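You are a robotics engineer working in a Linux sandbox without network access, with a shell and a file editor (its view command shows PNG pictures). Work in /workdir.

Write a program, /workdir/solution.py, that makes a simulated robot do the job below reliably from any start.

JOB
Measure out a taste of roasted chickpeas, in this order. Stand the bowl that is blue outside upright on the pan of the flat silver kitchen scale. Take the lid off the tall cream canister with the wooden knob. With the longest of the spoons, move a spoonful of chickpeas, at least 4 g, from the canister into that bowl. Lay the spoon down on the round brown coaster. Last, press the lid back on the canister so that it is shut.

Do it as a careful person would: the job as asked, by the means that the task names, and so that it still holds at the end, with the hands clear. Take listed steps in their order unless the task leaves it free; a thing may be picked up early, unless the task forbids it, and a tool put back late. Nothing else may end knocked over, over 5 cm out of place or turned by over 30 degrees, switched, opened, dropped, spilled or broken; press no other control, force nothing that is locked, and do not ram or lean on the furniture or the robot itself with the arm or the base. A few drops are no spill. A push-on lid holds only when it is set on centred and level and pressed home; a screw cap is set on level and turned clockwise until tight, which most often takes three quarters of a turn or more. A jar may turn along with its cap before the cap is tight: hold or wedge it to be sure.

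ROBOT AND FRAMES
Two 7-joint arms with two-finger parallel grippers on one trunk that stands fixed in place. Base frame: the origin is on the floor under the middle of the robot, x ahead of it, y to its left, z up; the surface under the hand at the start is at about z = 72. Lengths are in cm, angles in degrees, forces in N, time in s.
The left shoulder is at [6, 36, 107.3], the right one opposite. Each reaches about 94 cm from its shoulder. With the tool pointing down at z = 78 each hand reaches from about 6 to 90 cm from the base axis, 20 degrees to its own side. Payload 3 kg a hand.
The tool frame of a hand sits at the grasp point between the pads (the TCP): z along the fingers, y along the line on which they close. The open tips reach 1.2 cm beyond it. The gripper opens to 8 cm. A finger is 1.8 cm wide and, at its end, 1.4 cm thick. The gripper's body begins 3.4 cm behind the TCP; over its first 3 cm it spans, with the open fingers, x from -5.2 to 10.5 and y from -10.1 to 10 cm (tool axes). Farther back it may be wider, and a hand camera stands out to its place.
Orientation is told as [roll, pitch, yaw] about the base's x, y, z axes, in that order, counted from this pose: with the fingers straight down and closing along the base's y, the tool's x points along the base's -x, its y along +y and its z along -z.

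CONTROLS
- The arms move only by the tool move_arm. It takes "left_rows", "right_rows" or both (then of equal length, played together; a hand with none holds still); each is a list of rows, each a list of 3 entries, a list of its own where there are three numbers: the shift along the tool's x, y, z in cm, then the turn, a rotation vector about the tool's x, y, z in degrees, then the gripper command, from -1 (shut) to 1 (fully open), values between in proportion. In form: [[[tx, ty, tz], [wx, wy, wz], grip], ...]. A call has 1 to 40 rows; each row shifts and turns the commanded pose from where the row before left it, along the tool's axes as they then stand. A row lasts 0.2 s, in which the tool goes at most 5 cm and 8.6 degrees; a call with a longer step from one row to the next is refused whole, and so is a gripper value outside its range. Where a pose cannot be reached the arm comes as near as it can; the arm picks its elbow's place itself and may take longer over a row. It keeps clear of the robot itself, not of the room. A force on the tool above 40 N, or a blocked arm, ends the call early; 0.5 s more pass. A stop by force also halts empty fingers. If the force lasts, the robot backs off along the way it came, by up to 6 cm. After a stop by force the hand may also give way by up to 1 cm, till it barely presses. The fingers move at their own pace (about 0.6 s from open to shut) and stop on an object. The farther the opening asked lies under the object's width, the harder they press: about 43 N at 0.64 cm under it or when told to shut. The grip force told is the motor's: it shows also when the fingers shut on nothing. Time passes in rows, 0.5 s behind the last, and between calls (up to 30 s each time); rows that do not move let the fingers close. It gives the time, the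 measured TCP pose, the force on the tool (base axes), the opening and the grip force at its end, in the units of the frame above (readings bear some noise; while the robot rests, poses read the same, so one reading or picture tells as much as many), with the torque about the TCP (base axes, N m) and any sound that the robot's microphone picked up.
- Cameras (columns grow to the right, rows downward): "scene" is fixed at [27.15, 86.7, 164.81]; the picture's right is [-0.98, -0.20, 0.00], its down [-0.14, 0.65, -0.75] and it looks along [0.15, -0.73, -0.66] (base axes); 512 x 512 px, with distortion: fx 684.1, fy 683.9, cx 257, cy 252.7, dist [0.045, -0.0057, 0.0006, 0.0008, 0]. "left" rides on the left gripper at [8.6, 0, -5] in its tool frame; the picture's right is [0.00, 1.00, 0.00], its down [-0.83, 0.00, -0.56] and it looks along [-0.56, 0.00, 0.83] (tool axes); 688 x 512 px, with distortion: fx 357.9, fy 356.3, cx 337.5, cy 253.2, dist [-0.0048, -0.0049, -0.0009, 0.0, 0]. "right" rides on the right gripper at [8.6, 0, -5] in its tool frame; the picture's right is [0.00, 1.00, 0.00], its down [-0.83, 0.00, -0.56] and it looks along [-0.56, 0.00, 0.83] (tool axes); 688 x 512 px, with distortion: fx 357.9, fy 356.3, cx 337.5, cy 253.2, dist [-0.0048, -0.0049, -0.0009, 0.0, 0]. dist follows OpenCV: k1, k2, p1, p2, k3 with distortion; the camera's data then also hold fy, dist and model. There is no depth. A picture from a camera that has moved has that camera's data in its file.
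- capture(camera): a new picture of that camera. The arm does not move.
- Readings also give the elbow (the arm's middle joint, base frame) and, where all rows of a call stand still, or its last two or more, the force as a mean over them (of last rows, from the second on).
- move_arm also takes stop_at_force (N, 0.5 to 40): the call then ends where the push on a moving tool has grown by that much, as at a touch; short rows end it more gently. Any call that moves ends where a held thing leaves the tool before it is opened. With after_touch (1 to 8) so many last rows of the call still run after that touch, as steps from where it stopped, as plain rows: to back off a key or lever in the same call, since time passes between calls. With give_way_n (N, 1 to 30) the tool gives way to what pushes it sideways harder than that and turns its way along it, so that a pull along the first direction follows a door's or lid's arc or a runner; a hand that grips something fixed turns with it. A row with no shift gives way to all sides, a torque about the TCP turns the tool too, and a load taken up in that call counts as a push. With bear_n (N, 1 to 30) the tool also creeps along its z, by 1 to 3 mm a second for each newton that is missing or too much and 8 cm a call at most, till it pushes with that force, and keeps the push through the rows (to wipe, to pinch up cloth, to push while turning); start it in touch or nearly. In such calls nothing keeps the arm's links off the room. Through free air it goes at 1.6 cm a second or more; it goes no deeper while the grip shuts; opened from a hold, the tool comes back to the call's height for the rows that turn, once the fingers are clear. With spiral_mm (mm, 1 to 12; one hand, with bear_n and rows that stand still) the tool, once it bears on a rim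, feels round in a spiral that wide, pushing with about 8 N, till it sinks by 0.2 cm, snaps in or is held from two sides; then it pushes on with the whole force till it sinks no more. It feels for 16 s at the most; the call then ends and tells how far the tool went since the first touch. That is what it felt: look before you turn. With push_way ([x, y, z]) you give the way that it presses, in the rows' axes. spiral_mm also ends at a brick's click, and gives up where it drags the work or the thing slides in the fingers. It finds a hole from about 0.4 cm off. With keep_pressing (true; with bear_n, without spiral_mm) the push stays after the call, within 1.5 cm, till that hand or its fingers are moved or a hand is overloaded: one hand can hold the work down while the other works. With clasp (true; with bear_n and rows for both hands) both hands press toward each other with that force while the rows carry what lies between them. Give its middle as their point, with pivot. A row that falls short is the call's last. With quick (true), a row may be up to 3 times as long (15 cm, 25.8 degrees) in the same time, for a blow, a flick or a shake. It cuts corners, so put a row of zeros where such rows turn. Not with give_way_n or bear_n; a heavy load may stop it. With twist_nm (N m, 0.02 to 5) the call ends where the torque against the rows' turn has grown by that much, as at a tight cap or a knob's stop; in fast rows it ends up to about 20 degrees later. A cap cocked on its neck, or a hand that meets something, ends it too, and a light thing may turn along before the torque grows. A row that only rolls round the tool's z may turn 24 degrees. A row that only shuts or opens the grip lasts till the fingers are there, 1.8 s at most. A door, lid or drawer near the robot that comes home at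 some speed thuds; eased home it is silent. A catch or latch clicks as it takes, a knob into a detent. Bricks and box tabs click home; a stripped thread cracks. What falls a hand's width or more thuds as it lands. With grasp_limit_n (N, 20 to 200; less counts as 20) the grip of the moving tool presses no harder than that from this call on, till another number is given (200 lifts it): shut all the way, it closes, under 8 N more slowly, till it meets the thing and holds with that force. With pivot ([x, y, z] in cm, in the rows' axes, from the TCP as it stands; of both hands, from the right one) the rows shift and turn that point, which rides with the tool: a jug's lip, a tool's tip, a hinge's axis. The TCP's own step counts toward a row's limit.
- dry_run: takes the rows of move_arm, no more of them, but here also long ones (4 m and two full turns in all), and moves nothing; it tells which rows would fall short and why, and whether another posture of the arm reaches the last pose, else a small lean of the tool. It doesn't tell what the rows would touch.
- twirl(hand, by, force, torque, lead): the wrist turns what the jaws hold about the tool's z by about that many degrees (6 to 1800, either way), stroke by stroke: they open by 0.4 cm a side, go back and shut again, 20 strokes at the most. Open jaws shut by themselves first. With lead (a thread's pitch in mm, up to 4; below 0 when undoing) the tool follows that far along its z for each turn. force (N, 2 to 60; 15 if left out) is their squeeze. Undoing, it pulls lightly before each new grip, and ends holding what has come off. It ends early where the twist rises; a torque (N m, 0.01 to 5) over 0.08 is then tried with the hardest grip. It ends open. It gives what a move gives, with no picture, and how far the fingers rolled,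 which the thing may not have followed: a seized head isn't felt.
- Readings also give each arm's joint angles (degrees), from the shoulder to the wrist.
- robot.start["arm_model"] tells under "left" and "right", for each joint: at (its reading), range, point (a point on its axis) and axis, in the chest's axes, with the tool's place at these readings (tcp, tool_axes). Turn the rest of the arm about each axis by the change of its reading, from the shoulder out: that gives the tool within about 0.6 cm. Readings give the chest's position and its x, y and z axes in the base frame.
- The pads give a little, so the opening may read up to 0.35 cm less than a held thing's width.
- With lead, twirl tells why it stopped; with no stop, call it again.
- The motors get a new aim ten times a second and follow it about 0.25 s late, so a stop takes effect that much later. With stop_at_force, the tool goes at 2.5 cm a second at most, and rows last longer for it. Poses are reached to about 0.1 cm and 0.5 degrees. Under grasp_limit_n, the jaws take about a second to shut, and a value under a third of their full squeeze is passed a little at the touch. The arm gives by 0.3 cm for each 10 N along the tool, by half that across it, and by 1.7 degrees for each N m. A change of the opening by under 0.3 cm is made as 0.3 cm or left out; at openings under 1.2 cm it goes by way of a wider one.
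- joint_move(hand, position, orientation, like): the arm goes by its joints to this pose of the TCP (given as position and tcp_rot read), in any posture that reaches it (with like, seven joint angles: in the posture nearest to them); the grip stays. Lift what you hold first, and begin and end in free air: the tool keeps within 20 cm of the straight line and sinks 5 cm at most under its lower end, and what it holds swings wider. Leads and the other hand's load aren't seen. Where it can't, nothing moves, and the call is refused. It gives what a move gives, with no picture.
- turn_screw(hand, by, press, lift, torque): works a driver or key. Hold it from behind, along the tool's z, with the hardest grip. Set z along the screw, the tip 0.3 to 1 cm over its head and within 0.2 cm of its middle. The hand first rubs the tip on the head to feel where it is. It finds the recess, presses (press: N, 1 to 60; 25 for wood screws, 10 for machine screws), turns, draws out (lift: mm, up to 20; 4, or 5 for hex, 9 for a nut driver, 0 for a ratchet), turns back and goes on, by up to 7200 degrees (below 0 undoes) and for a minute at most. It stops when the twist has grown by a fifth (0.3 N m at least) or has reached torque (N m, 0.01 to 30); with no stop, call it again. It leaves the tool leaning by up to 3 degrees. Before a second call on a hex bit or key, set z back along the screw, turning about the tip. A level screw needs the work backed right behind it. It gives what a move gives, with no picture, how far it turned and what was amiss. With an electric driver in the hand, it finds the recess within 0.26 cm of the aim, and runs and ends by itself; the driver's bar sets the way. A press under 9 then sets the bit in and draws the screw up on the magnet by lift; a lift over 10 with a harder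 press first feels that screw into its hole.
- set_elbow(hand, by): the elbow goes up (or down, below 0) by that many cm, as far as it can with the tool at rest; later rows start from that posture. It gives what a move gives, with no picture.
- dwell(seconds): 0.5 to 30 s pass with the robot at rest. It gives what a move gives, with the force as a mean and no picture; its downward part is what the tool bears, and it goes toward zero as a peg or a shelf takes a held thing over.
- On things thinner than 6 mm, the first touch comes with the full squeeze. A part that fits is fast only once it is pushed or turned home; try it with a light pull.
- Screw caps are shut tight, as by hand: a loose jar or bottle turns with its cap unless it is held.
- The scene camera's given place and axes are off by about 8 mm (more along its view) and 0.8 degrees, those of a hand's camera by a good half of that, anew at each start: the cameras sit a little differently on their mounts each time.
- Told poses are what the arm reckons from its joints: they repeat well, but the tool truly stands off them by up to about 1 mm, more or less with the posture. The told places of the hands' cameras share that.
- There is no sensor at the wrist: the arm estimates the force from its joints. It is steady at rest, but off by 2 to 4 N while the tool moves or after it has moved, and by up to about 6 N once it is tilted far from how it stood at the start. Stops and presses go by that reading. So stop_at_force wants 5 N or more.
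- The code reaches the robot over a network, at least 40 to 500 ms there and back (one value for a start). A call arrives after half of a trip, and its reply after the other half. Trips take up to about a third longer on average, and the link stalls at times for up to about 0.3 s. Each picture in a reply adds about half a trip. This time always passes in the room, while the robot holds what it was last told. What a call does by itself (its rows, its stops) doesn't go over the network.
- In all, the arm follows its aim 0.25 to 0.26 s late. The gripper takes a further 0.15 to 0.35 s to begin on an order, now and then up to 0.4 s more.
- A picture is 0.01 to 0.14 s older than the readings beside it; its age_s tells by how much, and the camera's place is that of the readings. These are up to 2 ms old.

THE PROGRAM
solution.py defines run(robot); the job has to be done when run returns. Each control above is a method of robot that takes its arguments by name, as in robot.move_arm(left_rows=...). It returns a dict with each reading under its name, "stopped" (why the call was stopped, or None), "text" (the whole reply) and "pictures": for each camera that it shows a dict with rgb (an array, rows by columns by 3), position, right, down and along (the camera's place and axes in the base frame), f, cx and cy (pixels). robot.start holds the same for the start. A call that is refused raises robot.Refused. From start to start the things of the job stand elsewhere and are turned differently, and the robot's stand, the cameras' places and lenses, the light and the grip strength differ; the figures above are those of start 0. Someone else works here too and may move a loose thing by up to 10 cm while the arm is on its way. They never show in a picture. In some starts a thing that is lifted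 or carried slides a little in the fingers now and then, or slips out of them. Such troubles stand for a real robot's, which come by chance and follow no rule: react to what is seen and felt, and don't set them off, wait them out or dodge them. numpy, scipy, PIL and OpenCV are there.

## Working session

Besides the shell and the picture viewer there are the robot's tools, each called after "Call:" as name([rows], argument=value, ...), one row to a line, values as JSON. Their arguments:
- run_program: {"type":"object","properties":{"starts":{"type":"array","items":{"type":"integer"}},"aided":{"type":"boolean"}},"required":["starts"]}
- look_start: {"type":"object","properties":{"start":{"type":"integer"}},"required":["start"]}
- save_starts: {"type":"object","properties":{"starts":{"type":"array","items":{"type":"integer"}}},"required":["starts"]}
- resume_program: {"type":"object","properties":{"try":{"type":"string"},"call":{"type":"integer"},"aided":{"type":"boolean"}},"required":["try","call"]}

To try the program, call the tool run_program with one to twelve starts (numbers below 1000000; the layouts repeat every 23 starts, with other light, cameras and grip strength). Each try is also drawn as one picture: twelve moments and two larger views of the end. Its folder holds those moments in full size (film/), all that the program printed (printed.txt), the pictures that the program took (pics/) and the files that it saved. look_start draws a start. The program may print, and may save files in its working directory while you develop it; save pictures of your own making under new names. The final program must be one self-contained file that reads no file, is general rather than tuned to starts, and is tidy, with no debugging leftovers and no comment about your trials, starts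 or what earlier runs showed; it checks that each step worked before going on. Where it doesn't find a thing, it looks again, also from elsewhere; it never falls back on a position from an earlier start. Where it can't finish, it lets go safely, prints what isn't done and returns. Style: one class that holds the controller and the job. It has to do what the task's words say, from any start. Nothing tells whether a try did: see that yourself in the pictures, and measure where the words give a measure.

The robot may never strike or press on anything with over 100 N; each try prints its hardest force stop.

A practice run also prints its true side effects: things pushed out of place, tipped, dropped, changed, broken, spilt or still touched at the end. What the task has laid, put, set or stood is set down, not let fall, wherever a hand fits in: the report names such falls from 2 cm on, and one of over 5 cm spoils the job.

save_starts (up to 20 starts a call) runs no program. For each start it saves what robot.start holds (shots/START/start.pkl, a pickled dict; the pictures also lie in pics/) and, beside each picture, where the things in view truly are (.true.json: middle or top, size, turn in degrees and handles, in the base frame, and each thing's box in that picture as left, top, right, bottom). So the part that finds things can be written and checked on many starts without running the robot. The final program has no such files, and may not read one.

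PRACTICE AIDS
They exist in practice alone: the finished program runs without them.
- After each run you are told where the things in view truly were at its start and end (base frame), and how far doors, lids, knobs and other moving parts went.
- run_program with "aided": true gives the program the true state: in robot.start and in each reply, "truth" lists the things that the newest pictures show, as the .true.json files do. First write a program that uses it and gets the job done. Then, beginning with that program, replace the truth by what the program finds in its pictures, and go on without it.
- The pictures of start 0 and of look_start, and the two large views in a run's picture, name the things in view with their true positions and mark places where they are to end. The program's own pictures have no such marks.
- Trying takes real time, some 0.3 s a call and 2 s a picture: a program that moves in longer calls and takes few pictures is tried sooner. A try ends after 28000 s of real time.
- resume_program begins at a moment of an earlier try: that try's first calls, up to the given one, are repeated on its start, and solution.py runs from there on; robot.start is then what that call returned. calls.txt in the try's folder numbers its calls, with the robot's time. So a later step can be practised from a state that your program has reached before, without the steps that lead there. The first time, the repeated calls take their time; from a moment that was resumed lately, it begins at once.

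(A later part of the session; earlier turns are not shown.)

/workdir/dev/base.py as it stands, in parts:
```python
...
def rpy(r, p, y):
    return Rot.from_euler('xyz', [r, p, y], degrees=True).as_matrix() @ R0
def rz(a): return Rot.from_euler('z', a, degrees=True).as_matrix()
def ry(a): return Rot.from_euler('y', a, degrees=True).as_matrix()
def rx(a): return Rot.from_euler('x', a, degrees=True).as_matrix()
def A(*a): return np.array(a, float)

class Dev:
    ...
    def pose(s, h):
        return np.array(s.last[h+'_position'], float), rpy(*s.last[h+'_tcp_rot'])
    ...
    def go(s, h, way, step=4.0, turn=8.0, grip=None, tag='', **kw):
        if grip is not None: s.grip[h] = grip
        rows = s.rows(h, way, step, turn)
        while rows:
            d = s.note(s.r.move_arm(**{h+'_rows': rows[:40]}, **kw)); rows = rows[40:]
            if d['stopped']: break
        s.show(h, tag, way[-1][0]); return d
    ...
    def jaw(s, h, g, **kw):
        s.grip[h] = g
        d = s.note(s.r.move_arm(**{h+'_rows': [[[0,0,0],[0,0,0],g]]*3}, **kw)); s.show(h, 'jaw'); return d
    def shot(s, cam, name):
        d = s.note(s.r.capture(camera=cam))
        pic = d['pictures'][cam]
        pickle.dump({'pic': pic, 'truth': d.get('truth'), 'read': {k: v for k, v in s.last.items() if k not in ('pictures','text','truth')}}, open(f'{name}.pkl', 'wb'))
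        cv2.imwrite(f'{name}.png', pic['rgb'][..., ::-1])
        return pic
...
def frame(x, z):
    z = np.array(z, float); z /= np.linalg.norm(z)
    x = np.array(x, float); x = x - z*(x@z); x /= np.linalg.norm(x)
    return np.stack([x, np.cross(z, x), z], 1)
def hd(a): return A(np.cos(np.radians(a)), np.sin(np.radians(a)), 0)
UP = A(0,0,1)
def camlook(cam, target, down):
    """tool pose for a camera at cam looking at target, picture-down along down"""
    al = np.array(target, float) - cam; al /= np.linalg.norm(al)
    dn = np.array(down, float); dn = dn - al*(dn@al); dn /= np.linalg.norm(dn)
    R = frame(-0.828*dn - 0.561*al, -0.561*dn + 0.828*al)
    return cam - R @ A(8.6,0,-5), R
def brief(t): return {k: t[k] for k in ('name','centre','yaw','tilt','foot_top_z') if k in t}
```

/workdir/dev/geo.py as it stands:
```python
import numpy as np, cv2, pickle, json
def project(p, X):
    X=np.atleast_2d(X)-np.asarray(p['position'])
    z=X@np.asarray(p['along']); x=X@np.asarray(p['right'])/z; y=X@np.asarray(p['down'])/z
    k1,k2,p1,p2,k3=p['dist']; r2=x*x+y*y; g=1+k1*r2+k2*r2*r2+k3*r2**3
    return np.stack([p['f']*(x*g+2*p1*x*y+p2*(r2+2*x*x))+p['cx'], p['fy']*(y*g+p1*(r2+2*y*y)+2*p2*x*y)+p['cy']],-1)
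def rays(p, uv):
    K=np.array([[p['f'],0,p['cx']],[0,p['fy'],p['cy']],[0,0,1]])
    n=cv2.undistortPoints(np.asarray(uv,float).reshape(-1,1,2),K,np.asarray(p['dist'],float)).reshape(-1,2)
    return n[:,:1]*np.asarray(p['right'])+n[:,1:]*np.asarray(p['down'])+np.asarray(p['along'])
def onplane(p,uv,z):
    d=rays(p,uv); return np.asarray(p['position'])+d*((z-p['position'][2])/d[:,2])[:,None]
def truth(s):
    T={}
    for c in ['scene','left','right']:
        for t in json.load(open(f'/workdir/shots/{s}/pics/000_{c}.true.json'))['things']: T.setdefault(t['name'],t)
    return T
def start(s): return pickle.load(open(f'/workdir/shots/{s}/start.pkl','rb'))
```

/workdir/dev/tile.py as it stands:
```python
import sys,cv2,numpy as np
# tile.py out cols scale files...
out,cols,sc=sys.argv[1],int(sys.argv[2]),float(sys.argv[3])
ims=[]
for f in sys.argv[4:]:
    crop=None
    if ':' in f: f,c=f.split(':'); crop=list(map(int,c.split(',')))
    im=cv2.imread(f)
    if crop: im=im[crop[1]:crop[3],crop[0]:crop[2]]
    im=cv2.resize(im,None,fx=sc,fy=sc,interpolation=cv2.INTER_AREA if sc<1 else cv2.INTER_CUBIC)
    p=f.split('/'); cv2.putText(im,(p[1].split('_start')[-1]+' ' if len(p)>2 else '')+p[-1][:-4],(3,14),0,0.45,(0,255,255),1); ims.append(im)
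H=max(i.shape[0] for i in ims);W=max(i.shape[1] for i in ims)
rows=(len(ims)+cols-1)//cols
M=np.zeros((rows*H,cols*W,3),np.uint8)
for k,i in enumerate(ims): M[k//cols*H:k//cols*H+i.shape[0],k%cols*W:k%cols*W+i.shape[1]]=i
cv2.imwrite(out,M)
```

Call:
run_program(starts=[0], aided=true)

```text
start 0: the program ran to its end; ended at 73 s after 43 calls; force stops 0; side effects: none; picture: runs/004_start0/film.png
truly, at the start (base frame, cm): rinsing bowl middle [40.9, 17.2, 75.4], turned 161.0 degrees; kitchen scale pan top [50.8, -26.0, 73.8], turned -90.0 degrees; chickpea canister middle [67.4, -2.2, 78.7], turned 103.0 degrees; spoon middle [41.5, -3.7, 72.9], turned 42.0 degrees; coaster middle [67.8, 11.9, 72.3], turned 109.0 degrees; lid middle [67.4, -2.2, 86.3], turned 103.0 degrees; mug middle [71.4, 33.2, 84.4], turned -114.0 degrees; mug middle [78.3, 32.5, 84.4], turned -128.0 degrees; kitchen scale middle [49.0, -26.0, 72.9], turned -90.0 degrees; saucer middle [67.5, -35.5, 72.9], turned -90.0 degrees; paper napkin middle [72.5, 44.9, 81.2], its own corners [[65.7, 51.6, 83.7], [65.4, 38.0, 83.4], [80.4, 38.1, 80.8], [80.4, 51.7, 80.8]], 100% lying open; paper napkin middle [72.5, 44.9, 81.0], its own corners [[65.7, 51.7, 83.5], [65.4, 38.1, 83.2], [80.4, 38.2, 80.7], [80.4, 51.8, 80.7]], 98% lying open; teaspoon middle [78.0, -36.0, 72.7], turned 93.0 degrees; paper napkin middle [72.5, 44.9, 80.9], its own corners [[65.6, 51.6, 83.3], [65.4, 38.1, 83.1], [80.4, 38.1, 80.6], [80.4, 51.7, 80.6]], 100% lying open; paper napkin middle [72.5, 44.9, 80.8], its own corners [[65.6, 51.7, 83.2], [65.4, 38.1, 82.9], [80.4, 38.2, 80.5], [80.4, 51.8, 80.5]], 97% lying open; tea cup middle [87.2, 33.1, 83.6], turned -97.0 degrees
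truly, at the end (base frame, cm): rinsing bowl middle [50.8, -25.9, 77.2], turned 160.0 degrees; chickpea canister middle [67.4, -2.2, 78.7], turned 103.0 degrees; spoon middle [41.6, -10.1, 72.9], turned 44.0 degrees; coaster middle [67.8, 11.9, 72.3], turned 109.0 degrees; mug middle [71.4, 33.2, 84.4], turned -114.0 degrees; kitchen scale middle [49.0, -26.0, 72.9], turned -90.0 degrees; mug middle [78.3, 32.5, 84.4], turned -128.0 degrees; kitchen scale tare button middle [40.4, -31.5, 73.9], slid to -0.0 (shut 0.0, open 0.2); lid middle [69.0, -18.9, 74.2], turned 103.0 degrees; paper napkin middle [72.5, 44.9, 81.2], its own corners [[65.7, 51.6, 83.7], [65.4, 38.0, 83.4], [80.4, 38.1, 80.8], [80.4, 51.7, 80.8]], 100% lying open; paper napkin middle [72.5, 44.9, 80.9], its own corners [[65.6, 51.6, 83.3], [65.4, 38.1, 83.1], [80.4, 38.1, 80.6], [80.4, 51.7, 80.6]], 100% lying open; paper napkin middle [72.5, 44.9, 81.0], its own corners [[65.7, 51.7, 83.5], [65.4, 38.1, 83.2], [80.4, 38.2, 80.7], [80.4, 51.8, 80.7]], 98% lying open; paper napkin middle [72.5, 44.9, 80.8], its own corners [[65.6, 51.7, 83.2], [65.4, 38.1, 82.9], [80.4, 38.2, 80.5], [80.4, 51.8, 80.5]], 97% lying open
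truly, parts that move: kitchen scale tare button slides from 0 (shut) to 2 (open) mm: -0 at the start, -0 to -0 on the way, -0 at the end
.5] M=[0.02, -0.26, 0.42] w=4.84 g=0.1 q=[-1.6, 46.9, 17.6, 100.2, -21.9, 36.4, 28.6]   
 t=47.9 right p=[51.99, -32.13, 101.89] r=[0.1, 0.0, 0.0] F=[2.3, 0.2, -0.8] M=[0.05, 0.32, 0.19] w=4.84 g=0.1 q=[-15.9, -11.8, 20.4, 139.3, 5.3, 51.9, 0.8] err=[-0.01 -0.13 -0.11]  
jaw t=49.7 right p=[51.99, -32.11, 101.92] r=[0.0, 0.1, 0.0] F=[1.5, -0.8, -0.9] M=[0.2, 0.31, 0.28] w=8.01 g=0.1 q=[-16.0, -11.7, 20.4, 139.1, 5.2, 52.1, 0.9]   
{'name': 'lid', 'centre': [69.0, -18.9, 74.2], 'yaw': 103.0, 'tilt': 0, 'foot_top_z': [72.0, 76.4]} {'name': 'chickpea canister', 'centre': [67.4, -2.2, 78.7], 'yaw': 103.0, 'tilt': 0, 'foot_top_z': [72.0, 85.5]}
pre t=54.3 left p=[37.2, -7.53, 83.41] r=[0.0, 25.2, -137.7] F=[0.8, 0.6, 1.4] M=[-0.05, 0.33, 0.08] w=3.16 g=0.0 q=[35.0, 26.5, 25.3, 123.0, -49.4, 50.3, -41.0] err=[ 0.    0.05 -0.06]  
 t=56.4 left p=[37.16, -7.65, 74.44] r=[-0.2, 24.8, -138.3] F=[1.3, 0.4, 1.7] M=[0.03, 0.42, 0.27] w=3.16 g=0.0 q=[38.6, 38.8, 20.2, 118.4, -58.0, 45.3, -33.7] err=[-0.04 -0.07 -0.03]  
touch t=58.6 left p=[37.19, -7.66, 73.46] r=[-0.2, 24.8, -138.3] F=[1.0, 1.0, 3.2] M=[-0.05, 0.42, 0.26] w=3.16 g=0.0 q=[39.0, 40.2, 19.6, 117.7, -58.9, 44.8, -33.0] err=[-0.01 -0.08  0.99] stopped in row 7 (left hand): the force on the tool changed by as much as was asked; the commanded pose now lies on the row's line, as far along as the tool got 
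 t=59.6 left p=[37.19, -7.62, 73.54] r=[0.1, 25.2, -138.2] F=[1.0, -0.1, 1.7] M=[0.04, 0.35, 0.17] w=3.16 g=0.0 q=[39.3, 40.0, 19.4, 117.8, -59.3, 44.9, -32.4] err=[ 0.    0.04 -0.02]  
jaw t=61.7 left p=[37.19, -7.63, 73.53] r=[0.1, 25.2, -137.7] F=[1.0, 0.1, 1.5] M=[0.02, 0.37, 0.15] w=0.0 g=33.2 q=[39.3, 40.1, 19.5, 117.7, -59.0, 45.1, -32.2]   
{'name': 'spoon', 'centre': [41.6, -10.1, 72.9], 'yaw': 44.0, 'tilt': 17, 'foot_top_z': [71.4, 74.4]}
 t=63.4 left p=[37.18, -7.61, 76.47] r=[0.1, 25.2, -138.2] F=[1.0, -0.2, -0.1] M=[0.07, 0.34, 0.01] w=0.0 g=33.7 q=[38.1, 35.9, 21.1, 119.8, -56.7, 46.2, -34.8] err=[-0.01  0.05  0.01]  
show t=69.4 left p=[48.01, 11.95, 91.87] r=[0.1, 25.2, 90.0] F=[0.6, -0.5, 0.8] M=[-0.19, 0.1, -0.32] w=0.0 g=33.0 q=[-67.0, 58.9, 84.5, 142.4, -60.4, 39.6, -208.6] err=[ 0.01 -0.05 -0.13]  
{'name': 'spoon', 'centre': [41.6, -10.1, 72.9], 'yaw': 44.0, 'tilt': 17, 'foot_top_z': [71.4, 74.4]}
look t=72.1 right p=[40.21, -6.3, 102.84] r=[-0.1, -23.4, 50.5] F=[-0.6, -1.9, -0.9] M=[0.12, -0.1, 0.15] w=8.01 g=0.0 q=[18.0, -23.1, 25.2, 155.1, 30.0, 25.3, -32.1] err=[-0.07  0.07  0.01]
```

```bash
cd /workdir; r=runs/004_start0; cut -c1-200 $r/printed.txt | head -32;  python3 - <<'E'
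import pickle,glob,os
for n in 'b_grip b_lift b_carry b_set b_scale l_down s_pre s_down s_grip s_lift s_side'.split():
    d=pickle.load(open(f'/workdir/runs/004_start0/{n}.pkl','rb'))
    print(n,d['read']['clock'],[(t['centre'],t['yaw'],t['tilt']) for t in d['truth'] if t['name']=='spoon'])
E
python3 dev/tile.py dev/t.png 3 0.7 $r/b_grip.png $r/b_scale.png $r/l_down.png $r/s_pre.png $r/s_down.png $r/s_side.png
```

```text
park t=3.2 left p=[45.01, 40.09, 107.97] r=[0.2, -0.2, -90.1] F=[0.4, 0.1, 0.9] M=[0.03, 0.13, -0.13] w=8.01 g=0.1 q=[6.4, -28.5, -11.5, 145.4, -5.9, 62.6, -91.1] err=[ 0.01  0.09 -0.03]  
pre t=7.0 right p=[40.89, 9.16, 82.66] r=[11.8, 0.2, -0.1] F=[1.2, 0.6, -0.1] M=[0.04, 0.06, 0.23] w=3.56 g=0.0 q=[33.1, 26.1, 17.6, 128.9, 1.0, 17.2, 47.6] err=[-0.01  0.05 -0.03]  
down t=8.5 right p=[40.86, 10.13, 77.82] r=[12.3, -0.1, 0.0] F=[0.3, -1.2, -0.5] M=[0.26, -0.05, 0.21] w=3.56 g=0.0 q=[36.0, 33.8, 15.0, 126.0, -0.7, 11.9, 48.5] err=[-0.04 -0.02  0.02]  
jaw t=10.2 right p=[40.9, 10.08, 77.78] r=[12.2, -0.2, 0.1] F=[-0.6, -0.9, -0.6] M=[0.14, -0.08, 0.21] w=0.9 g=43.5 q=[36.2, 33.8, 14.8, 126.0, -0.8, 11.9, 48.6]   
{'name': 'rinsing bowl', 'centre': [40.9, 17.2, 75.4], 'yaw': 160.0, 'tilt': 0, 'foot_top_z': [72.0, 78.8]}
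lift t=12.3 right p=[40.88, 10.17, 83.84] r=[11.7, 0.0, 0.0] F=[-1.1, 0.0, -5.0] M=[-0.28, -0.14, -0.11] w=0.9 g=42.9 q=[34.4, 25.2, 17.2, 127.6, 1.1, 19.2, 48.5] err=[-0.02  0.02  0.04]  
{'name': 'rinsing bowl', 'centre': [40.9, 17.2, 81.1], 'yaw': 160.0, 'tilt': 3, 'foot_top_z': [77.2, 85.0]}
carry t=17.4 right p=[50.76, -32.94, 80.11] r=[12.1, 0.0, 0.0] F=[-1.7, -0.7, -2.0] M=[-0.11, -0.23, 0.21] w=0.9 g=43.0 q=[-18.1, 18.0, 20.1, 145.8, 19.7, 18.0, -17.7] err=[-0.04  0.11 -0.29]  
{'name': 'rinsing bowl', 'centre': [50.8, -25.9, 77.4], 'yaw': 160.0, 'tilt': 3, 'foot_top_z': [73.5, 81.2]}
set t=19.7 right p=[50.78, -33.06, 79.64] r=[12.3, -0.1, -0.1] F=[-0.7, -1.1, -1.4] M=[-0.13, -0.08, 0.16] w=0.9 g=43.0 q=[-18.5, 18.9, 20.3, 145.6, 20.1, 17.3, -18.4] err=[-0.02 -0.01  0.54] stopped 
jaw t=21.5 right p=[50.78, -33.06, 79.63] r=[12.3, -0.1, -0.1] F=[-0.9, -1.3, -0.1] M=[0.07, 0.0, 0.18] w=3.58 g=0.1 q=[-18.5, 18.9, 20.3, 145.6, 20.1, 17.3, -18.4]   
{'name': 'rinsing bowl', 'centre': [50.8, -25.9, 77.2], 'yaw': 160.0, 'tilt': 0, 'foot_top_z': [73.8, 80.6]}
up t=23.8 right p=[50.87, -32.94, 99.66] r=[12.1, 0.0, -0.1] F=[-1.1, -1.1, -3.1] M=[0.22, -0.28, 0.07] w=3.58 g=0.2 q=[-19.4, -11.4, 19.7, 142.6, 21.0, 50.1, -13.8] err=[0.07 0.11 0.06]  
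 t=25.5 right p=[48.1, -26.1, 91.46] r=[-0.2, 27.5, 0.2] F=[0.2, -2.2, 0.8] M=[0.49, -0.4, 0.21] w=3.58 g=0.0 q=[-14.7, 10.2, 26.3, 129.5, 0.9, 68.3, 11.5] err=[-0.01 -0.1  -0.13]  
above t=28.6 right p=[67.37, -2.17, 90.94] r=[0.0, 0.1, -0.1] F=[-1.1, 0.7, 0.1] M=[-0.03, -0.21, 0.26] w=4.79 g=0.1 q=[8.6, 39.6, 25.1, 89.1, -19.0, 55.7, 39.5] err=[-0.03  0.03 -0.06]  
down t=29.9 right p=[67.43, -2.26, 88.11] r=[0.0, 0.1, 0.0] F=[-0.5, 1.1, 1.0] M=[-0.12, -0.18, 0.45] w=4.79 g=0.0 q=[9.3, 41.9, 24.0, 89.4, -19.8, 53.0, 39.9] err=[ 0.03 -0.06  0.01]  
jaw t=31.9 right p=[67.42, -2.26, 88.09] r=[0.0, 0.1, 0.0] F=[-0.4, 1.2, 0.9] M=[-0.12, -0.19, 0.45] w=1.93 g=43.1 q=[9.3, 41.9, 24.0, 89.5, -19.8, 53.0, 39.9]   
pull t=32.8 right p=[67.39, -2.17, 88.22] r=[-0.1, 0.1, -0.1] F=[-1.3, -0.5, 2.4] M=[-0.19, -0.34, 0.36] w=1.93 g=42.8 q=[9.3, 41.8, 24.0, 89.4, -19.8, 53.2, 40.0] err=[-0.01  0.03  0.02]  
pull t=33.8 right p=[67.38, -2.18, 88.24] r=[0.0, 0.1, 0.0] F=[-0.4, 0.2, 0.2] M=[-0.17, -0.37, 0.35] w=1.93 g=42.5 q=[9.3, 41.8, 24.0, 89.4, -19.8, 53.2, 39.9] err=[-0.02  0.02 -0.06]  
pull t=34.7 right p=[67.39, -2.2, 88.43] r=[0.0, -0.3, 0.0] F=[-0.8, -0.8, -0.6] M=[0.05, -0.25, 0.18] w=1.93 g=42.7 q=[9.3, 41.4, 24.0, 89.9, -19.9, 52.6, 40.1] err=[-0.01  0.    0.03]  
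pull t=35.7 right p=[67.39, -2.19, 88.48] r=[0.0, 0.2, 0.0] F=[-0.4, -0.1, -0.9] M=[0.1, -0.19, 0.21] w=1.93 g=43.1 q=[9.3, 41.6, 24.1, 89.4, -19.7, 53.4, 39.9] err=[-0.01  0.01 -0.02]  
 t=37.2 right p=[67.48, -2.29, 92.05] r=[0.0, 0.1, 0.0] F=[0.1, -0.8, 0.1] M=[0.16, -0.14, 0.04] w=1.93 g=42.9 q=[8.8, 38.6, 24.9, 88.7, -18.2, 56.8, 39.0] err=[ 0.08 -0.09  0.05]  
 t=40.6 right p=[69.02, -18.91, 76.94] r=[0.0, 0.1, 0.0] F=[-0.4, -1.2, 0.4] M=[0.22, -0.13, 0.29] w=1.93 g=43.6 q=[-2.0, 45.8, 18.1, 100.7, -21.7, 37.1, 28.6] err=[ 0.02  0.09 -0.06]  
lid down t=43.0 right p=[69.05, -18.97, 75.99] r=[0.0, 0.1, 0.0] F=[-0.5, 0.1, 1.1] M=[0.0, -0.23, 0.41] w=1.93 g=43.1 q=[-1.6, 46.9, 17.6, 100.2, -21.9, 36.4, 28.6] err=[0.05 0.03 0.99] stopped in ro
jaw t=44.8 right p=[69.03, -18.97, 75.99] r=[0.0, 0.1, 0.0] F=[-0.6, 0.0, 0.5] M=[0.02, -0.26, 0.42] w=4.84 g=0.1 q=[-1.6, 46.9, 17.6, 100.2, -21.9, 36.4, 28.6]   
 t=47.9 right p=[51.99, -32.13, 101.89] r=[0.1, 0.0, 0.0] F=[2.3, 0.2, -0.8] M=[0.05, 0.32, 0.19] w=4.84 g=0.1 q=[-15.9, -11.8, 20.4, 139.3, 5.3, 51.9, 0.8] err=[-0.01 -0.13 -0.11]  
jaw t=49.7 right p=[51.99, -32.11, 101.92] r=[0.0, 0.1, 0.0] F=[1.5, -0.8, -0.9] M=[0.2, 0.31, 0.28] w=8.01 g=0.1 q=[-16.0, -11.7, 20.4, 139.1, 5.2, 52.1, 0.9]   
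{'name': 'lid', 'centre': [69.0, -18.9, 74.2], 'yaw': 103.0, 'tilt': 0, 'foot_top_z': [72.0, 76.4]} {'name': 'chickpea canister', 'centre': [67.4, -2.2, 78.7], 'yaw': 103.0, 'tilt': 0, 'foot_top_z': [
pre t=54.3 left p=[37.2, -7.53, 83.41] r=[0.0, 25.2, -137.7] F=[0.8, 0.6, 1.4] M=[-0.05, 0.33, 0.08] w=3.16 g=0.0 q=[35.0, 26.5, 25.3, 123.0, -49.4, 50.3, -41.0] err=[ 0.    0.05 -0.06]  
 t=56.4 left p=[37.16, -7.65, 74.44] r=[-0.2, 24.8, -138.3] F=[1.3, 0.4, 1.7] M=[0.03, 0.42, 0.27] w=3.16 g=0.0 q=[38.6, 38.8, 20.2, 118.4, -58.0, 45.3, -33.7] err=[-0.04 -0.07 -0.03]  
touch t=58.6 left p=[37.19, -7.66, 73.46] r=[-0.2, 24.8, -138.3] F=[1.0, 1.0, 3.2] M=[-0.05, 0.42, 0.26] w=3.16 g=0.0 q=[39.0, 40.2, 19.6, 117.7, -58.9, 44.8, -33.0] err=[-0.01 -0.08  0.99] stopped in
 t=59.6 left p=[37.19, -7.62, 73.54] r=[0.1, 25.2, -138.2] F=[1.0, -0.1, 1.7] M=[0.04, 0.35, 0.17] w=3.16 g=0.0 q=[39.3, 40.0, 19.4, 117.8, -59.3, 44.9, -32.4] err=[ 0.    0.04 -0.02]  
b_grip 10.2 [([41.5, -3.7, 72.9], 42.0, 0)]
b_lift 12.3 [([41.5, -3.7, 72.9], 42.0, 0)]
b_carry 17.4 [([41.5, -3.7, 72.9], 42.0, 0)]
b_set 21.5 [([41.5, -3.7, 72.9], 42.0, 0)]
b_scale 25.5 [([41.5, -3.7, 72.9], 42.0, 0)]
l_down 49.7 [([41.5, -3.7, 72.9], 42.0, 0)]
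s_pre 54.3 [([41.5, -3.7, 72.9], 42.0, 0)]
s_down 59.6 [([41.6, -10.1, 72.9], 44.0, 17)]
s_grip 61.7 [([41.6, -10.1, 72.9], 44.0, 17)]
s_lift 69.4 [([41.6, -10.1, 72.9], 44.0, 17)]
s_side 72.1 [([41.6, -10.1, 72.9], 44.0, 17)]
```

View /workdir/dev/t.png

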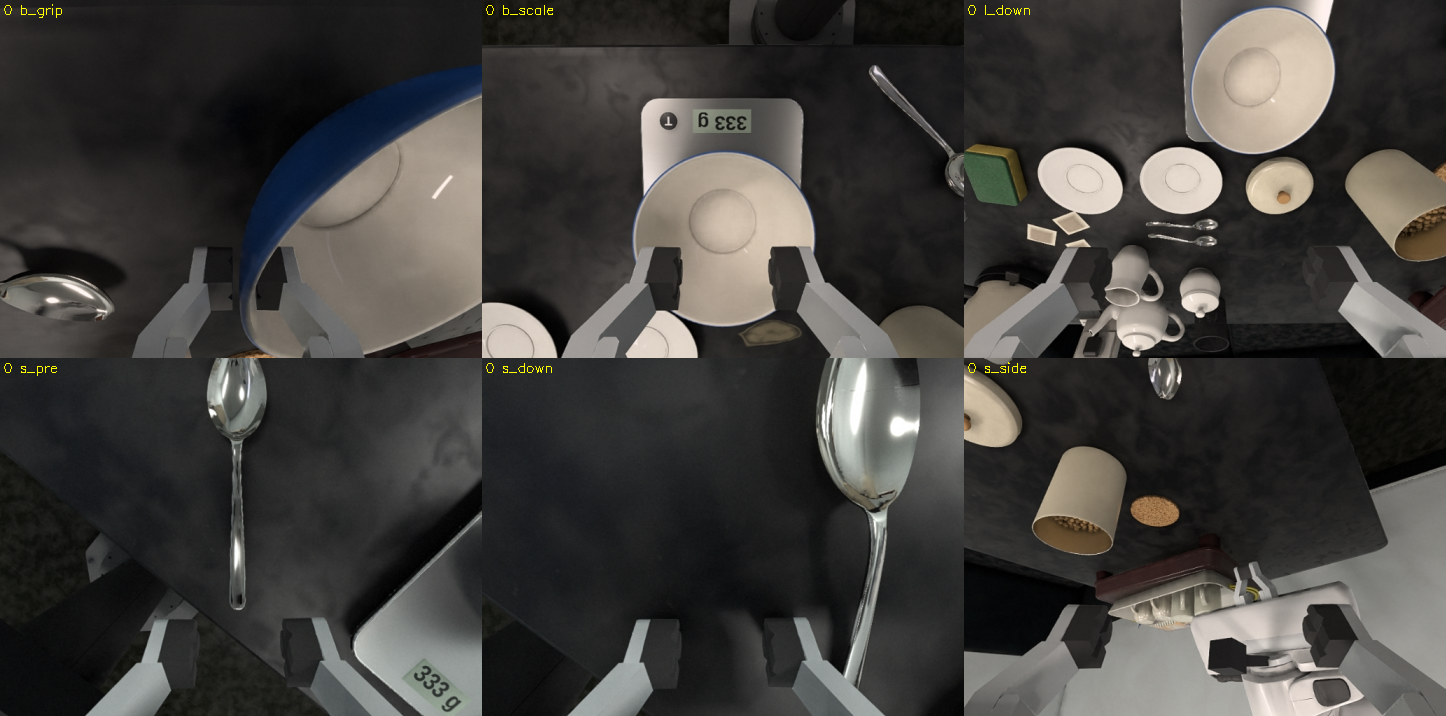

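```bash
cd /workdir; tail -16 runs/004_start0/calls.txt | tr '\n' ';'; cat > dev/e3.py <<'E'
def run(robot):
    s = Dev(robot); T = s.truth
    p, R = s.pose('left')
    s.go('left', [(p+[0,0,10], R)], grip=-0.2)
    s.shot('left', 's_pre0')
    sp = np.array(T['spoon']['centre']); yaw = T['spoon']['yaw']; print(T['spoon'])
    u = hd(yaw); be = np.radians(25)
    R = frame(u, np.sin(be)*u - np.cos(be)*UP)
    g = A(sp[0], sp[1], 72) - 5.7*u
    tip = g + UP*(1.2*np.cos(be)+0.9*np.sin(be)) - u*(1.2*np.sin(be) - 0.9*np.cos(be)) - 0.4*u
    s.go('left', [(tip+[0,0,8], R)], grip=-0.35, tag='pre'); s.shot('left', 's_pre')
    s.go('left', [(tip+[0,0,1], R)], step=2, stop_at_force=8)
    s.go('left', [(tip+[0,0,-1], R)], step=0.2, stop_at_force=5, tag='touch')
    p, _ = s.pose('left')
    s.go('left', [(p+[0,0,0.1], R)], step=0.2)
    s.shot('left', 's_down')
    s.jaw('left', -1); s.shot('left', 's_grip'); print(brief(T['spoon']))
    s.go('left', [(p+[0,0,3], R)], step=1)
    R2 = rz(0-yaw) @ R
    s.go('left', [(p+[0,0,15], R), (A(40,8,95), R2)], step=2.5, tag='show'); s.shot('left', 's_lift'); print(T['spoon'])
    s.go('right', [(A(48,-25,102), rpy(0,0,90)), camlook(A(46,-14,95), A(46,8,94), [0,0,1])], tag='look')
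    s.shot('right', 's_side'); s.shot('scene', 's_scene')
E
cat dev/base.py dev/e3.py > solution.py
```

```text
28 49.7 s move_arm;29 49.9 s capture;30 54.3 s move_arm;31 54.6 s capture;32 56.4 s move_arm;33 58.6 s move_arm;34 59.6 s move_arm;35 59.8 s capture;36 61.7 s move_arm;37 61.9 s capture;38 63.4 s move_arm;39 69.4 s move_arm;40 69.6 s capture;41 72.1 s move_arm;42 72.3 s capture;43 72.7 s capture;
```

Call:
resume_program(try="004_start0", call=35, aided=true)

```text
start 0: the program ran to its end; ended at 84 s after 16 calls; force stops 0; side effects: dessert spoon is still touched; picture: runs/005_start0/film.png
truly, at the start (base frame, cm): rinsing bowl middle [40.9, 17.2, 75.4], turned 161.0 degrees; kitchen scale pan top [50.8, -26.0, 73.8], turned -90.0 degrees; chickpea canister middle [67.4, -2.2, 78.7], turned 103.0 degrees; spoon middle [41.5, -3.7, 72.9], turned 42.0 degrees; coaster middle [67.8, 11.9, 72.3], turned 109.0 degrees; lid middle [67.4, -2.2, 86.3], turned 103.0 degrees; mug middle [71.4, 33.2, 84.4], turned -114.0 degrees; mug middle [78.3, 32.5, 84.4], turned -128.0 degrees; kitchen scale middle [49.0, -26.0, 72.9], turned -90.0 degrees; saucer middle [67.5, -35.5, 72.9], turned -90.0 degrees; paper napkin middle [72.5, 44.9, 81.2], its own corners [[65.7, 51.6, 83.7], [65.4, 38.0, 83.4], [80.4, 38.1, 80.8], [80.4, 51.7, 80.8]], 100% lying open; paper napkin middle [72.5, 44.9, 81.0], its own corners [[65.7, 51.7, 83.5], [65.4, 38.1, 83.2], [80.4, 38.2, 80.7], [80.4, 51.8, 80.7]], 98% lying open; teaspoon middle [78.0, -36.0, 72.7], turned 93.0 degrees; paper napkin middle [72.5, 44.9, 80.9], its own corners [[65.6, 51.6, 83.3], [65.4, 38.1, 83.1], [80.4, 38.1, 80.6], [80.4, 51.7, 80.6]], 100% lying open; paper napkin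 middle [72.5, 44.9, 80.8], its own corners [[65.6, 51.7, 83.2], [65.4, 38.1, 82.9], [80.4, 38.2, 80.5], [80.4, 51.8, 80.5]], 97% lying open; tea cup middle [87.2, 33.1, 83.6], turned -97.0 degrees
truly, at the end (base frame, cm): rinsing bowl middle [50.8, -25.9, 77.2], turned 160.0 degrees; chickpea canister middle [67.4, -2.2, 78.7], turned 103.0 degrees; spoon middle [45.9, 8.0, 94.4], turned 1.0 degrees; coaster middle [67.8, 11.9, 72.3], turned 109.0 degrees; kitchen scale middle [49.0, -26.0, 72.9], turned -90.0 degrees; lid middle [69.0, -18.9, 74.2], turned 103.0 degrees; mug middle [71.4, 33.2, 84.4], turned -114.0 degrees
truly, parts that move: kitchen scale tare button slides from 0 (shut) to 2 (open) mm: -0 at the start, -0 to -0 on the way, -0 at the end
 t=61.2 left p=[37.14, -7.62, 83.55] r=[0.3, 25.1, -137.7] F=[1.0, -0.3, 0.6] M=[0.16, 0.17, 0.08] w=3.16 g=0.0 q=[35.2, 26.2, 25.2, 123.1, -49.3, 50.1, -40.9] err=[-0.04  0.02 -0.02]  
{'name': 'spoon', 'centre': [41.6, -10.1, 72.9], 'size': [18.9, 3.9, 1.8], 'yaw': 44.0, 'tilt': 17, 'foot_top_z': [71.4, 74.4], 'handles': [[39.7, -12.0, 72.9]]}
pre t=63.3 left p=[37.48, -14.08, 81.47] r=[0.0, 25.1, -136.1] F=[0.2, -0.3, 1.5] M=[0.15, 0.33, 0.14] w=2.55 g=0.1 q=[40.6, 37.0, 24.5, 108.7, -48.6, 56.3, -39.7] err=[0.05 0.04 0.  ]  
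 t=67.2 left p=[37.43, -14.12, 74.47] r=[0.0, 25.1, -136.1] F=[0.8, -0.8, 1.2] M=[0.13, 0.32, 0.05] w=2.55 g=0.1 q=[43.2, 45.6, 21.0, 105.3, -53.2, 52.2, -35.4] err=[-0.  0.  0.]  
touch t=69.5 left p=[37.39, -14.13, 73.46] r=[0.0, 25.1, -136.1] F=[0.9, 0.6, 1.9] M=[-0.17, 0.3, -0.02] w=2.58 g=0.7 q=[43.6, 46.9, 20.6, 104.7, -53.7, 51.7, -34.9] err=[-0.04 -0.01  0.99] stopped in row 8 (left hand): the force on the tool changed by as much as was asked; the commanded pose now lies on the row's line, as far along as the tool got 
 t=70.5 left p=[37.42, -14.14, 73.57] r=[0.0, 25.1, -136.1] F=[1.0, 0.6, 0.8] M=[-0.14, 0.27, -0.17] w=2.55 g=0.0 q=[43.6, 46.7, 20.6, 104.7, -53.7, 51.8, -34.9] err=[ 0.03 -0.01  0.01]  
jaw t=72.5 left p=[37.39, -14.15, 73.55] r=[-0.3, 24.7, -136.2] F=[1.2, -0.3, 1.1] M=[-0.02, 0.32, -0.12] w=0.98 g=42.7 q=[43.3, 46.8, 20.8, 104.7, -53.4, 51.6, -35.4]   
{'name': 'spoon', 'centre': [41.6, -10.2, 72.9], 'yaw': 45.0, 'tilt': 17, 'foot_top_z': [71.4, 74.4]}
 t=74.3 left p=[37.33, -14.12, 76.48] r=[0.1, 24.9, -135.6] F=[1.2, -0.7, -1.1] M=[0.14, 0.19, -0.22] w=0.98 g=43.0 q=[42.5, 43.0, 22.0, 106.6, -51.6, 53.2, -36.3] err=[-0.06  0.01  0.02]  
show t=78.0 left p=[39.96, 7.95, 94.98] r=[-0.1, 25.3, 179.9] F=[0.9, -0.9, 0.6] M=[0.06, 0.08, 0.19] w=0.98 g=42.7 q=[21.4, -11.9, 18.2, 157.0, -40.5, 19.0, -103.3] err=[-0.04 -0.05 -0.02]  
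{'name': 'spoon', 'centre': [45.9, 7.9, 94.4], 'size': [18.9, 3.9, 1.8], 'yaw': 1.0, 'tilt': 17, 'foot_top_z': [92.9, 95.8], 'handles': [[43.2, 7.9, 94.3]]}
look t=82.9 right p=[46.01, -4.86, 98.94] r=[-0.1, -53.2, 89.9] F=[0.5, -3.9, -2.5] M=[0.48, -0.08, -0.12] w=8.01 g=0.1 q=[20.5, -3.8, 7.8, 143.2, 82.3, 45.7, -126.6] err=[ 0.01 -0.01  0.04]
```

```bash
cd /workdir; r=runs/005_start0; python3 dev/tile.py dev/t.png 2 1 $r/s_grip.png $r/s_side.png; tail -3 $r/calls.txt
```

```text
49 82.9 s move_arm
50 83.2 s capture
51 83.5 s capture
```

View /workdir/dev/t.png

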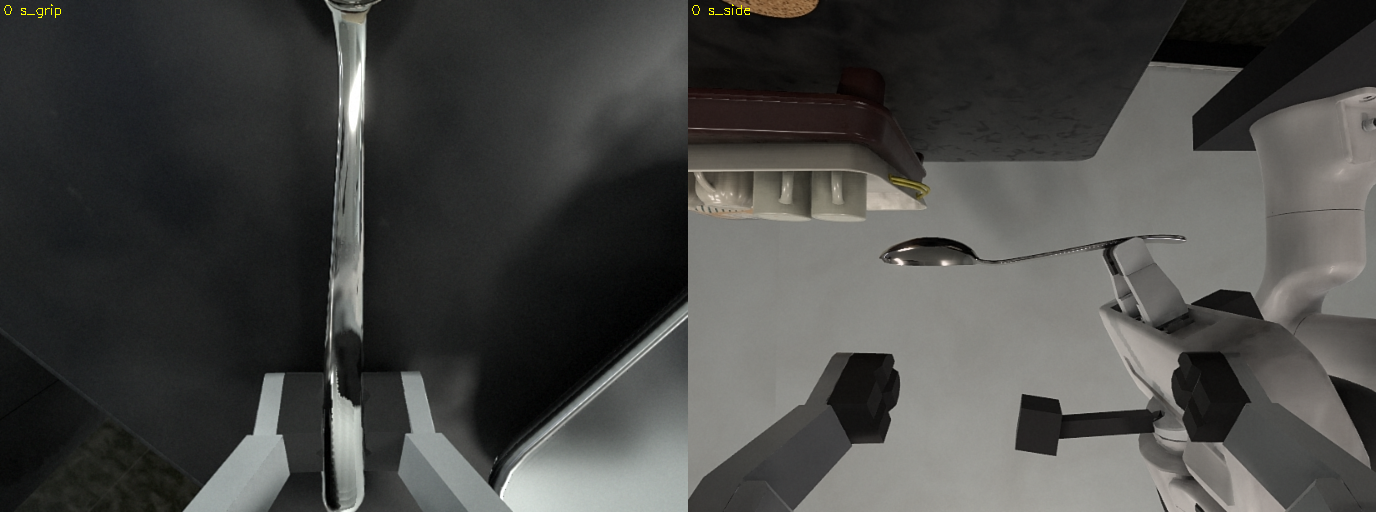

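```bash
cd /workdir/dev; cat > side.py <<'E'
from geo import *
import sys
def side(f,org,u,out,ext=(-8,18,-4,14),k=45,n=None):
    d=pickle.load(open(f,'rb')); p=d['pic']
    xs=np.arange(ext[0],ext[1],1/k); zs=np.arange(ext[3],ext[2],-1/k)
    X=np.asarray(org)+xs[None,:,None]*np.asarray(u)+zs[:,None,None]*np.array([0,0,1.])
    uv=project(p,X.reshape(-1,3)).reshape(len(zs),len(xs),2).astype(np.float32)
    im=cv2.remap(p['rgb'][...,::-1].copy(),uv[...,0],uv[...,1],cv2.INTER_CUBIC)
    for x in range(ext[0],ext[1]):
        for z in range(ext[2],ext[3]+1):
            cv2.circle(im,(int((x-ext[0])*k),int((ext[3]-z)*k)),3 if (x%5==0 and z%5==0) else 1,(0,0,255),-1)
    cv2.imwrite(out,im); return im
if __name__=='__main__':
    side('../runs/005_start0/s_side.pkl',[39.96,7.95,94.98],[1,0,0],'t.png',ext=(-8,18,-3,6),k=55)
E
python3 side.py
```

```text
(no output)
```

View /workdir/dev/t.png

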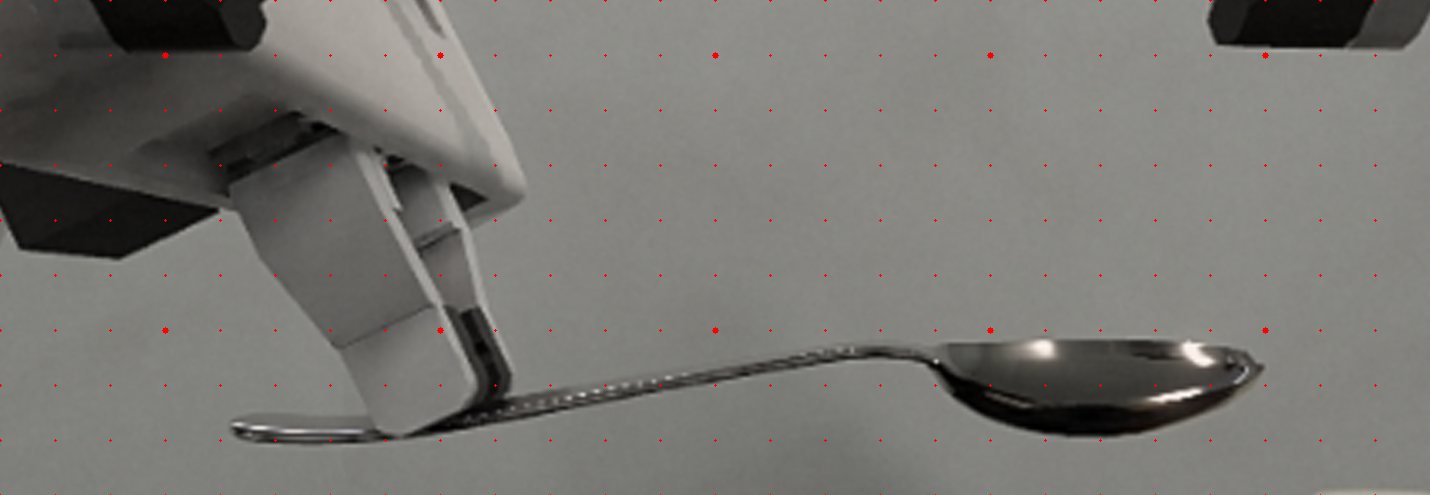

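```bash
cd /workdir; cat > dev/e4.py <<'E'
def run(robot):
    s = Dev(robot); T = s.truth
    c = A(67.4,-2.2,85.5); pan = A(50.8,-26,73.8)
    p, R = s.pose('left')
    Rs = rz(0.5) @ rx(17)
    tip = A(45.9,7.9,94.4) + Rs @ A(9.45,0,0.45)
    tipT = R.T @ (tip-p); RsT = R.T @ Rs
    def pose(tip, head, th, roll=0):
        Q = rz(head) @ ry(th) @ rx(roll) @ RsT.T
        return tip - Q @ tipT, Q
    H = -20
    at = lambda x, d, th: pose(c + x*hd(H) - d*UP, H, th)
    s.go('right', [(A(48,-25,105), rpy(0,0,90)), (A(67,-24,102), rpy(0,0,90))], tag='look')
    s.go('left', [at(0,-6,0), at(-0.5,-2,55)], tag='over'); s.shot('right', 'c0'); print(brief(T['spoon']))
    s.go('left', [at(-0.5,3,55)], step=1, tag='in')
    s.go('left', [at(-0.3,4,55), at(1,5.6,50), at(2.6,6.3,44)], step=0.35, tag='dig'); s.shot('right', 'c1'); s.shot('left', 'c1l'); print(brief(T['spoon']), brief(T['chickpea canister']))
    s.go('left', [at(4.2,6.2,38)], step=0.35, tag='dig'); s.shot('right', 'c2');  print(brief(T['spoon']), brief(T['chickpea canister']))
    s.go('left', [at(4.5,4.5,30), at(4.5,2.5,20)], step=0.35, tag='rise'); s.shot('right', 'c3')
    s.go('left', [at(4.5,0.5,9), at(4.3,-1,0), at(3,-2.5,-3)], step=0.35, tag='rise'); s.shot('right', 'c4'); print(brief(T['spoon']), brief(T['chickpea canister']))
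    s.go('right', [(A(50,-42,105), rpy(0,0,0))], tag='look')
    b = A(50.8,-25.9,80.6); H2 = -60
    ab = lambda x, d, th: pose(b + x*hd(H2) - d*UP, H2, th)
    s.go('left', [ab(2,-7.5,-3), ab(2,-2,-3)], step=1.0, turn=3, tag='carry'); s.shot('scene', 'c5'); s.shot('right', 'c5r')
    s.go('left', [ab(2,2,20), ab(1,4.5,55)], step=0.7, turn=4, tag='dump'); s.shot('right', 'c6')
    s.go('left', [ab(1,-8,55), pose(A(60,10,95), H2, 10)], tag='out')
    s.go('right', [camlook(A(pan[0]-8,pan[1],100), pan+[-5,0,0], [1,0,0])]); s.shot('right', 'c7')
E
cat dev/base.py dev/e4.py > solution.py
```

```text
(no output)
```

Call:
resume_program(try="005_start0", call=51, aided=true)

```text
start 0: the program ran to its end; ended at 124 s after 22 calls; force stops 1, the hardest at 40 N; side effects: dessert spoon is still touched; picture: runs/006_start0/film.png
truly, at the start (base frame, cm): rinsing bowl middle [40.9, 17.2, 75.4], turned 161.0 degrees; kitchen scale pan top [50.8, -26.0, 73.8], turned -90.0 degrees; chickpea canister middle [67.4, -2.2, 78.7], turned 103.0 degrees; spoon middle [41.5, -3.7, 72.9], turned 42.0 degrees; coaster middle [67.8, 11.9, 72.3], turned 109.0 degrees; lid middle [67.4, -2.2, 86.3], turned 103.0 degrees; mug middle [71.4, 33.2, 84.4], turned -114.0 degrees; mug middle [78.3, 32.5, 84.4], turned -128.0 degrees; kitchen scale middle [49.0, -26.0, 72.9], turned -90.0 degrees; saucer middle [67.5, -35.5, 72.9], turned -90.0 degrees; paper napkin middle [72.5, 44.9, 81.2], its own corners [[65.7, 51.6, 83.7], [65.4, 38.0, 83.4], [80.4, 38.1, 80.8], [80.4, 51.7, 80.8]], 100% lying open; paper napkin middle [72.5, 44.9, 81.0], its own corners [[65.7, 51.7, 83.5], [65.4, 38.1, 83.2], [80.4, 38.2, 80.7], [80.4, 51.8, 80.7]], 98% lying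 open; teaspoon middle [78.0, -36.0, 72.7], turned 93.0 degrees; paper napkin middle [72.5, 44.9, 80.9], its own corners [[65.6, 51.6, 83.3], [65.4, 38.1, 83.1], [80.4, 38.1, 80.6], [80.4, 51.7, 80.6]], 100% lying open; paper napkin middle [72.5, 44.9, 80.8], its own corners [[65.6, 51.7, 83.2], [65.4, 38.1, 82.9], [80.4, 38.2, 80.5], [80.4, 51.8, 80.5]], 97% lying open; tea cup middle [87.2, 33.1, 83.6], turned -97.0 degrees
truly, at the end (base frame, cm): rinsing bowl middle [50.8, -25.9, 77.2], turned 160.0 degrees; kitchen scale pan top [50.8, -26.0, 73.8], turned -90.0 degrees; chickpea canister middle [67.4, -2.2, 78.7], turned 103.0 degrees; spoon middle [48.4, -21.2, 89.7], turned -57.0 degrees; coaster middle [67.8, 11.9, 72.3], turned 109.0 degrees; kitchen scale middle [49.0, -26.0, 72.9], turned -90.0 degrees; kitchen scale tare button middle [40.4, -31.5, 73.9], slid to -0.0 (shut 0.0, open 0.2); lid middle [69.0, -18.9, 74.2], turned 103.0 degrees; saucer middle [67.5, -35.5, 72.9], turned -90.0 degrees; saucer middle [67.5, -52.0, 72.9], turned -90.0 degrees; teaspoon middle [78.0, -36.0, 72.7], turned 93.0 degrees; sponge middle [66.0, -65.5, 73.6]; teaspoon middle [82.0, -36.0, 72.7], turned 86.0 degrees
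truly, parts that move: kitchen scale tare button slides from 0 (shut) to 2 (open) mm: -0 at the start, -0 to -0 on the way, -0 at the end
0] F=[0.1, -1.5, 1.3] M=[0.01, 0.16, -0.51] w=0.98 g=42.7 q=[-6.1, 45.1, 43.5, 91.5, -11.7, 68.0, -153.3] err=[-0.   -0.05 -0.03]  
{'name': 'spoon', 'centre': [63.1, -0.6, 85.4], 'yaw': -19.0, 'tilt': 45, 'foot_top_z': [78.1, 92.7]} {'name': 'chickpea canister', 'centre': [67.4, -2.2, 78.7], 'yaw': 103.0, 'tilt': 0, 'foot_top_z': [72.0, 85.5]}
dig t=98.5 left p=[60.15, 0.82, 88.8] r=[14.0, -13.8, 167.0] F=[-0.7, -1.6, 0.0] M=[0.07, 0.13, -0.29] w=0.98 g=42.6 q=[-7.5, 43.6, 43.7, 96.6, -13.0, 59.2, -154.1] err=[-0.    0.06  0.05]  
{'name': 'spoon', 'centre': [64.0, -0.8, 84.7], 'yaw': -19.0, 'tilt': 39, 'foot_top_z': [78.1, 91.4]} {'name': 'chickpea canister', 'centre': [67.4, -2.2, 78.7], 'yaw': 103.0, 'tilt': 0, 'foot_top_z': [72.0, 85.5]}
rise t=101.0 left p=[58.19, 1.48, 88.21] r=[16.4, 4.5, 166.7] F=[0.6, -1.0, 0.4] M=[0.14, 0.19, -0.21] w=0.98 g=43.2 q=[-13.1, 34.7, 45.3, 117.3, -17.7, 29.9, -154.3] err=[-0.06  0.02 -0.06]  
rise t=104.3 left p=[56.02, 2.25, 87.26] r=[19.0, 27.0, 167.4] F=[0.8, -0.7, 1.2] M=[0.1, 0.31, -0.18] w=0.98 g=43.6 q=[4.5, 27.1, 22.5, 132.7, -30.9, -8.5, -143.2] err=[ 0.04 -0.04  0.02]  
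{'name': 'spoon', 'centre': [61.4, 0.0, 86.9], 'yaw': -19.0, 'tilt': 2, 'foot_top_z': [85.7, 88.1]} {'name': 'chickpea canister', 'centre': [67.4, -2.2, 78.7], 'yaw': 103.0, 'tilt': 0, 'foot_top_z': [72.0, 85.5]}
look t=107.8 right p=[50.07, -42.03, 105.04] r=[0.2, 0.0, 0.0] F=[-2.0, 1.2, 0.1] M=[0.12, -0.2, 0.28] w=8.01 g=0.2 q=[-11.3, -16.3, 3.3, 139.6, 1.4, 56.7, -8.9] err=[ 0.07 -0.03  0.04]  
carry t=113.9 left p=[44.43, -14.29, 81.7] r=[18.9, 27.3, 127.4] F=[0.1, -1.8, 0.7] M=[0.22, -0.03, -0.09] w=1.01 g=43.2 q=[2.4, 48.9, 42.0, 120.0, -44.9, 2.8, -164.4] err=[-0.   -0.04 -0.14]  
dump t=118.7 left p=[47.31, -19.01, 88.67] r=[11.5, -30.4, 127.8] F=[0.6, -0.3, -2.0] M=[0.05, 0.55, -0.23] w=1.01 g=43.1 q=[35.0, 72.2, 41.9, 37.2, -24.6, 107.7, -168.8] err=[0.11 0.04 0.02]  
out t=120.7 left p=[47.09, -18.88, 94.95] r=[11.3, -30.4, 128.0] F=[0.1, -1.2, -1.9] M=[0.14, 0.41, -0.28] w=1.01 g=42.7 q=[39.5, 72.3, 41.9, 24.9, -24.5, 117.5, -169.6] err=[ -5.65 -42.07  -2.75]  
 t=123.1 right p=[49.68, -39.01, 102.41] r=[0.0, 5.4, 0.4] F=[-0.7, 0.0, 0.6] M=[-0.05, -0.11, 0.11] w=8.01 g=0.1 q=[40.7, -17.3, -43.0, 138.6, -13.6, 60.4, 6.6] err=[  1.57 -13.01  10.82] stopped in row 3 (right hand): the force on the tool passed its limit at 40 N (the readings are from after the stop) (hand on the other arm); the commanded pose is now the measured one
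```

```bash
cd /workdir; r=runs/006_start0; cut -c1-250 $r/printed.txt | head -5; python3 dev/tile.py dev/t.png 3 2 $r/c0.png:220,190,480,420 $r/c1.png:220,190,480,420 $r/c2.png:220,190,480,420 $r/c3.png:220,190,480,420 $r/c4.png:220,190,480,420; python3 dev/tile.py dev/t2.png 2 1 $r/c1l.png $r/c5r.png $r/c6.png $r/c7.png
```

```text
look t=86.8 right p=[67.01, -23.98, 101.98] r=[0.0, -0.1, 90.0] F=[-0.9, -1.3, 0.7] M=[0.13, -0.16, 0.22] w=8.01 g=0.0 q=[-0.8, 15.7, 13.0, 105.9, -4.0, 58.8, -76.2] err=[ 0.01  0.02 -0.02]  
over t=89.9 left p=[58.8, 1.25, 100.08] r=[11.7, -30.5, 167.7] F=[-0.3, -1.4, -1.7] M=[-0.08, 0.3, -0.43] w=0.98 g=42.7 q=[-4.0, 44.1, 45.3, 76.9, -6.1, 92.6, -149.9] err=[-0.03  0.    0.03]  
{'name': 'spoon', 'centre': [61.4, 0.0, 95.0], 'yaw': -19.0, 'tilt': 55, 'foot_top_z': [86.7, 103.3]}
in t=92.2 left p=[58.86, 1.23, 94.99] r=[11.7, -30.4, 167.7] F=[-0.3, -2.6, -1.0] M=[-0.08, 0.14, -0.63] w=0.98 g=43.5 q=[-3.8, 46.8, 43.9, 80.0, -7.7, 87.1, -150.8] err=[ 0.03 -0.02 -0.06]  
dig t=96.2 left p=[59.64, 0.9, 89.82] r=[12.9, -19.4, 167.0] F=[0.1, -1.5, 1.3] M=[0.01, 0.16, -0.51] w=0.98 g=42.7 q=[-6.1, 45.1, 43.5, 91.5, -11.7, 68.0, -153.3] err=[-0.   -0.05 -0.03]  
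```

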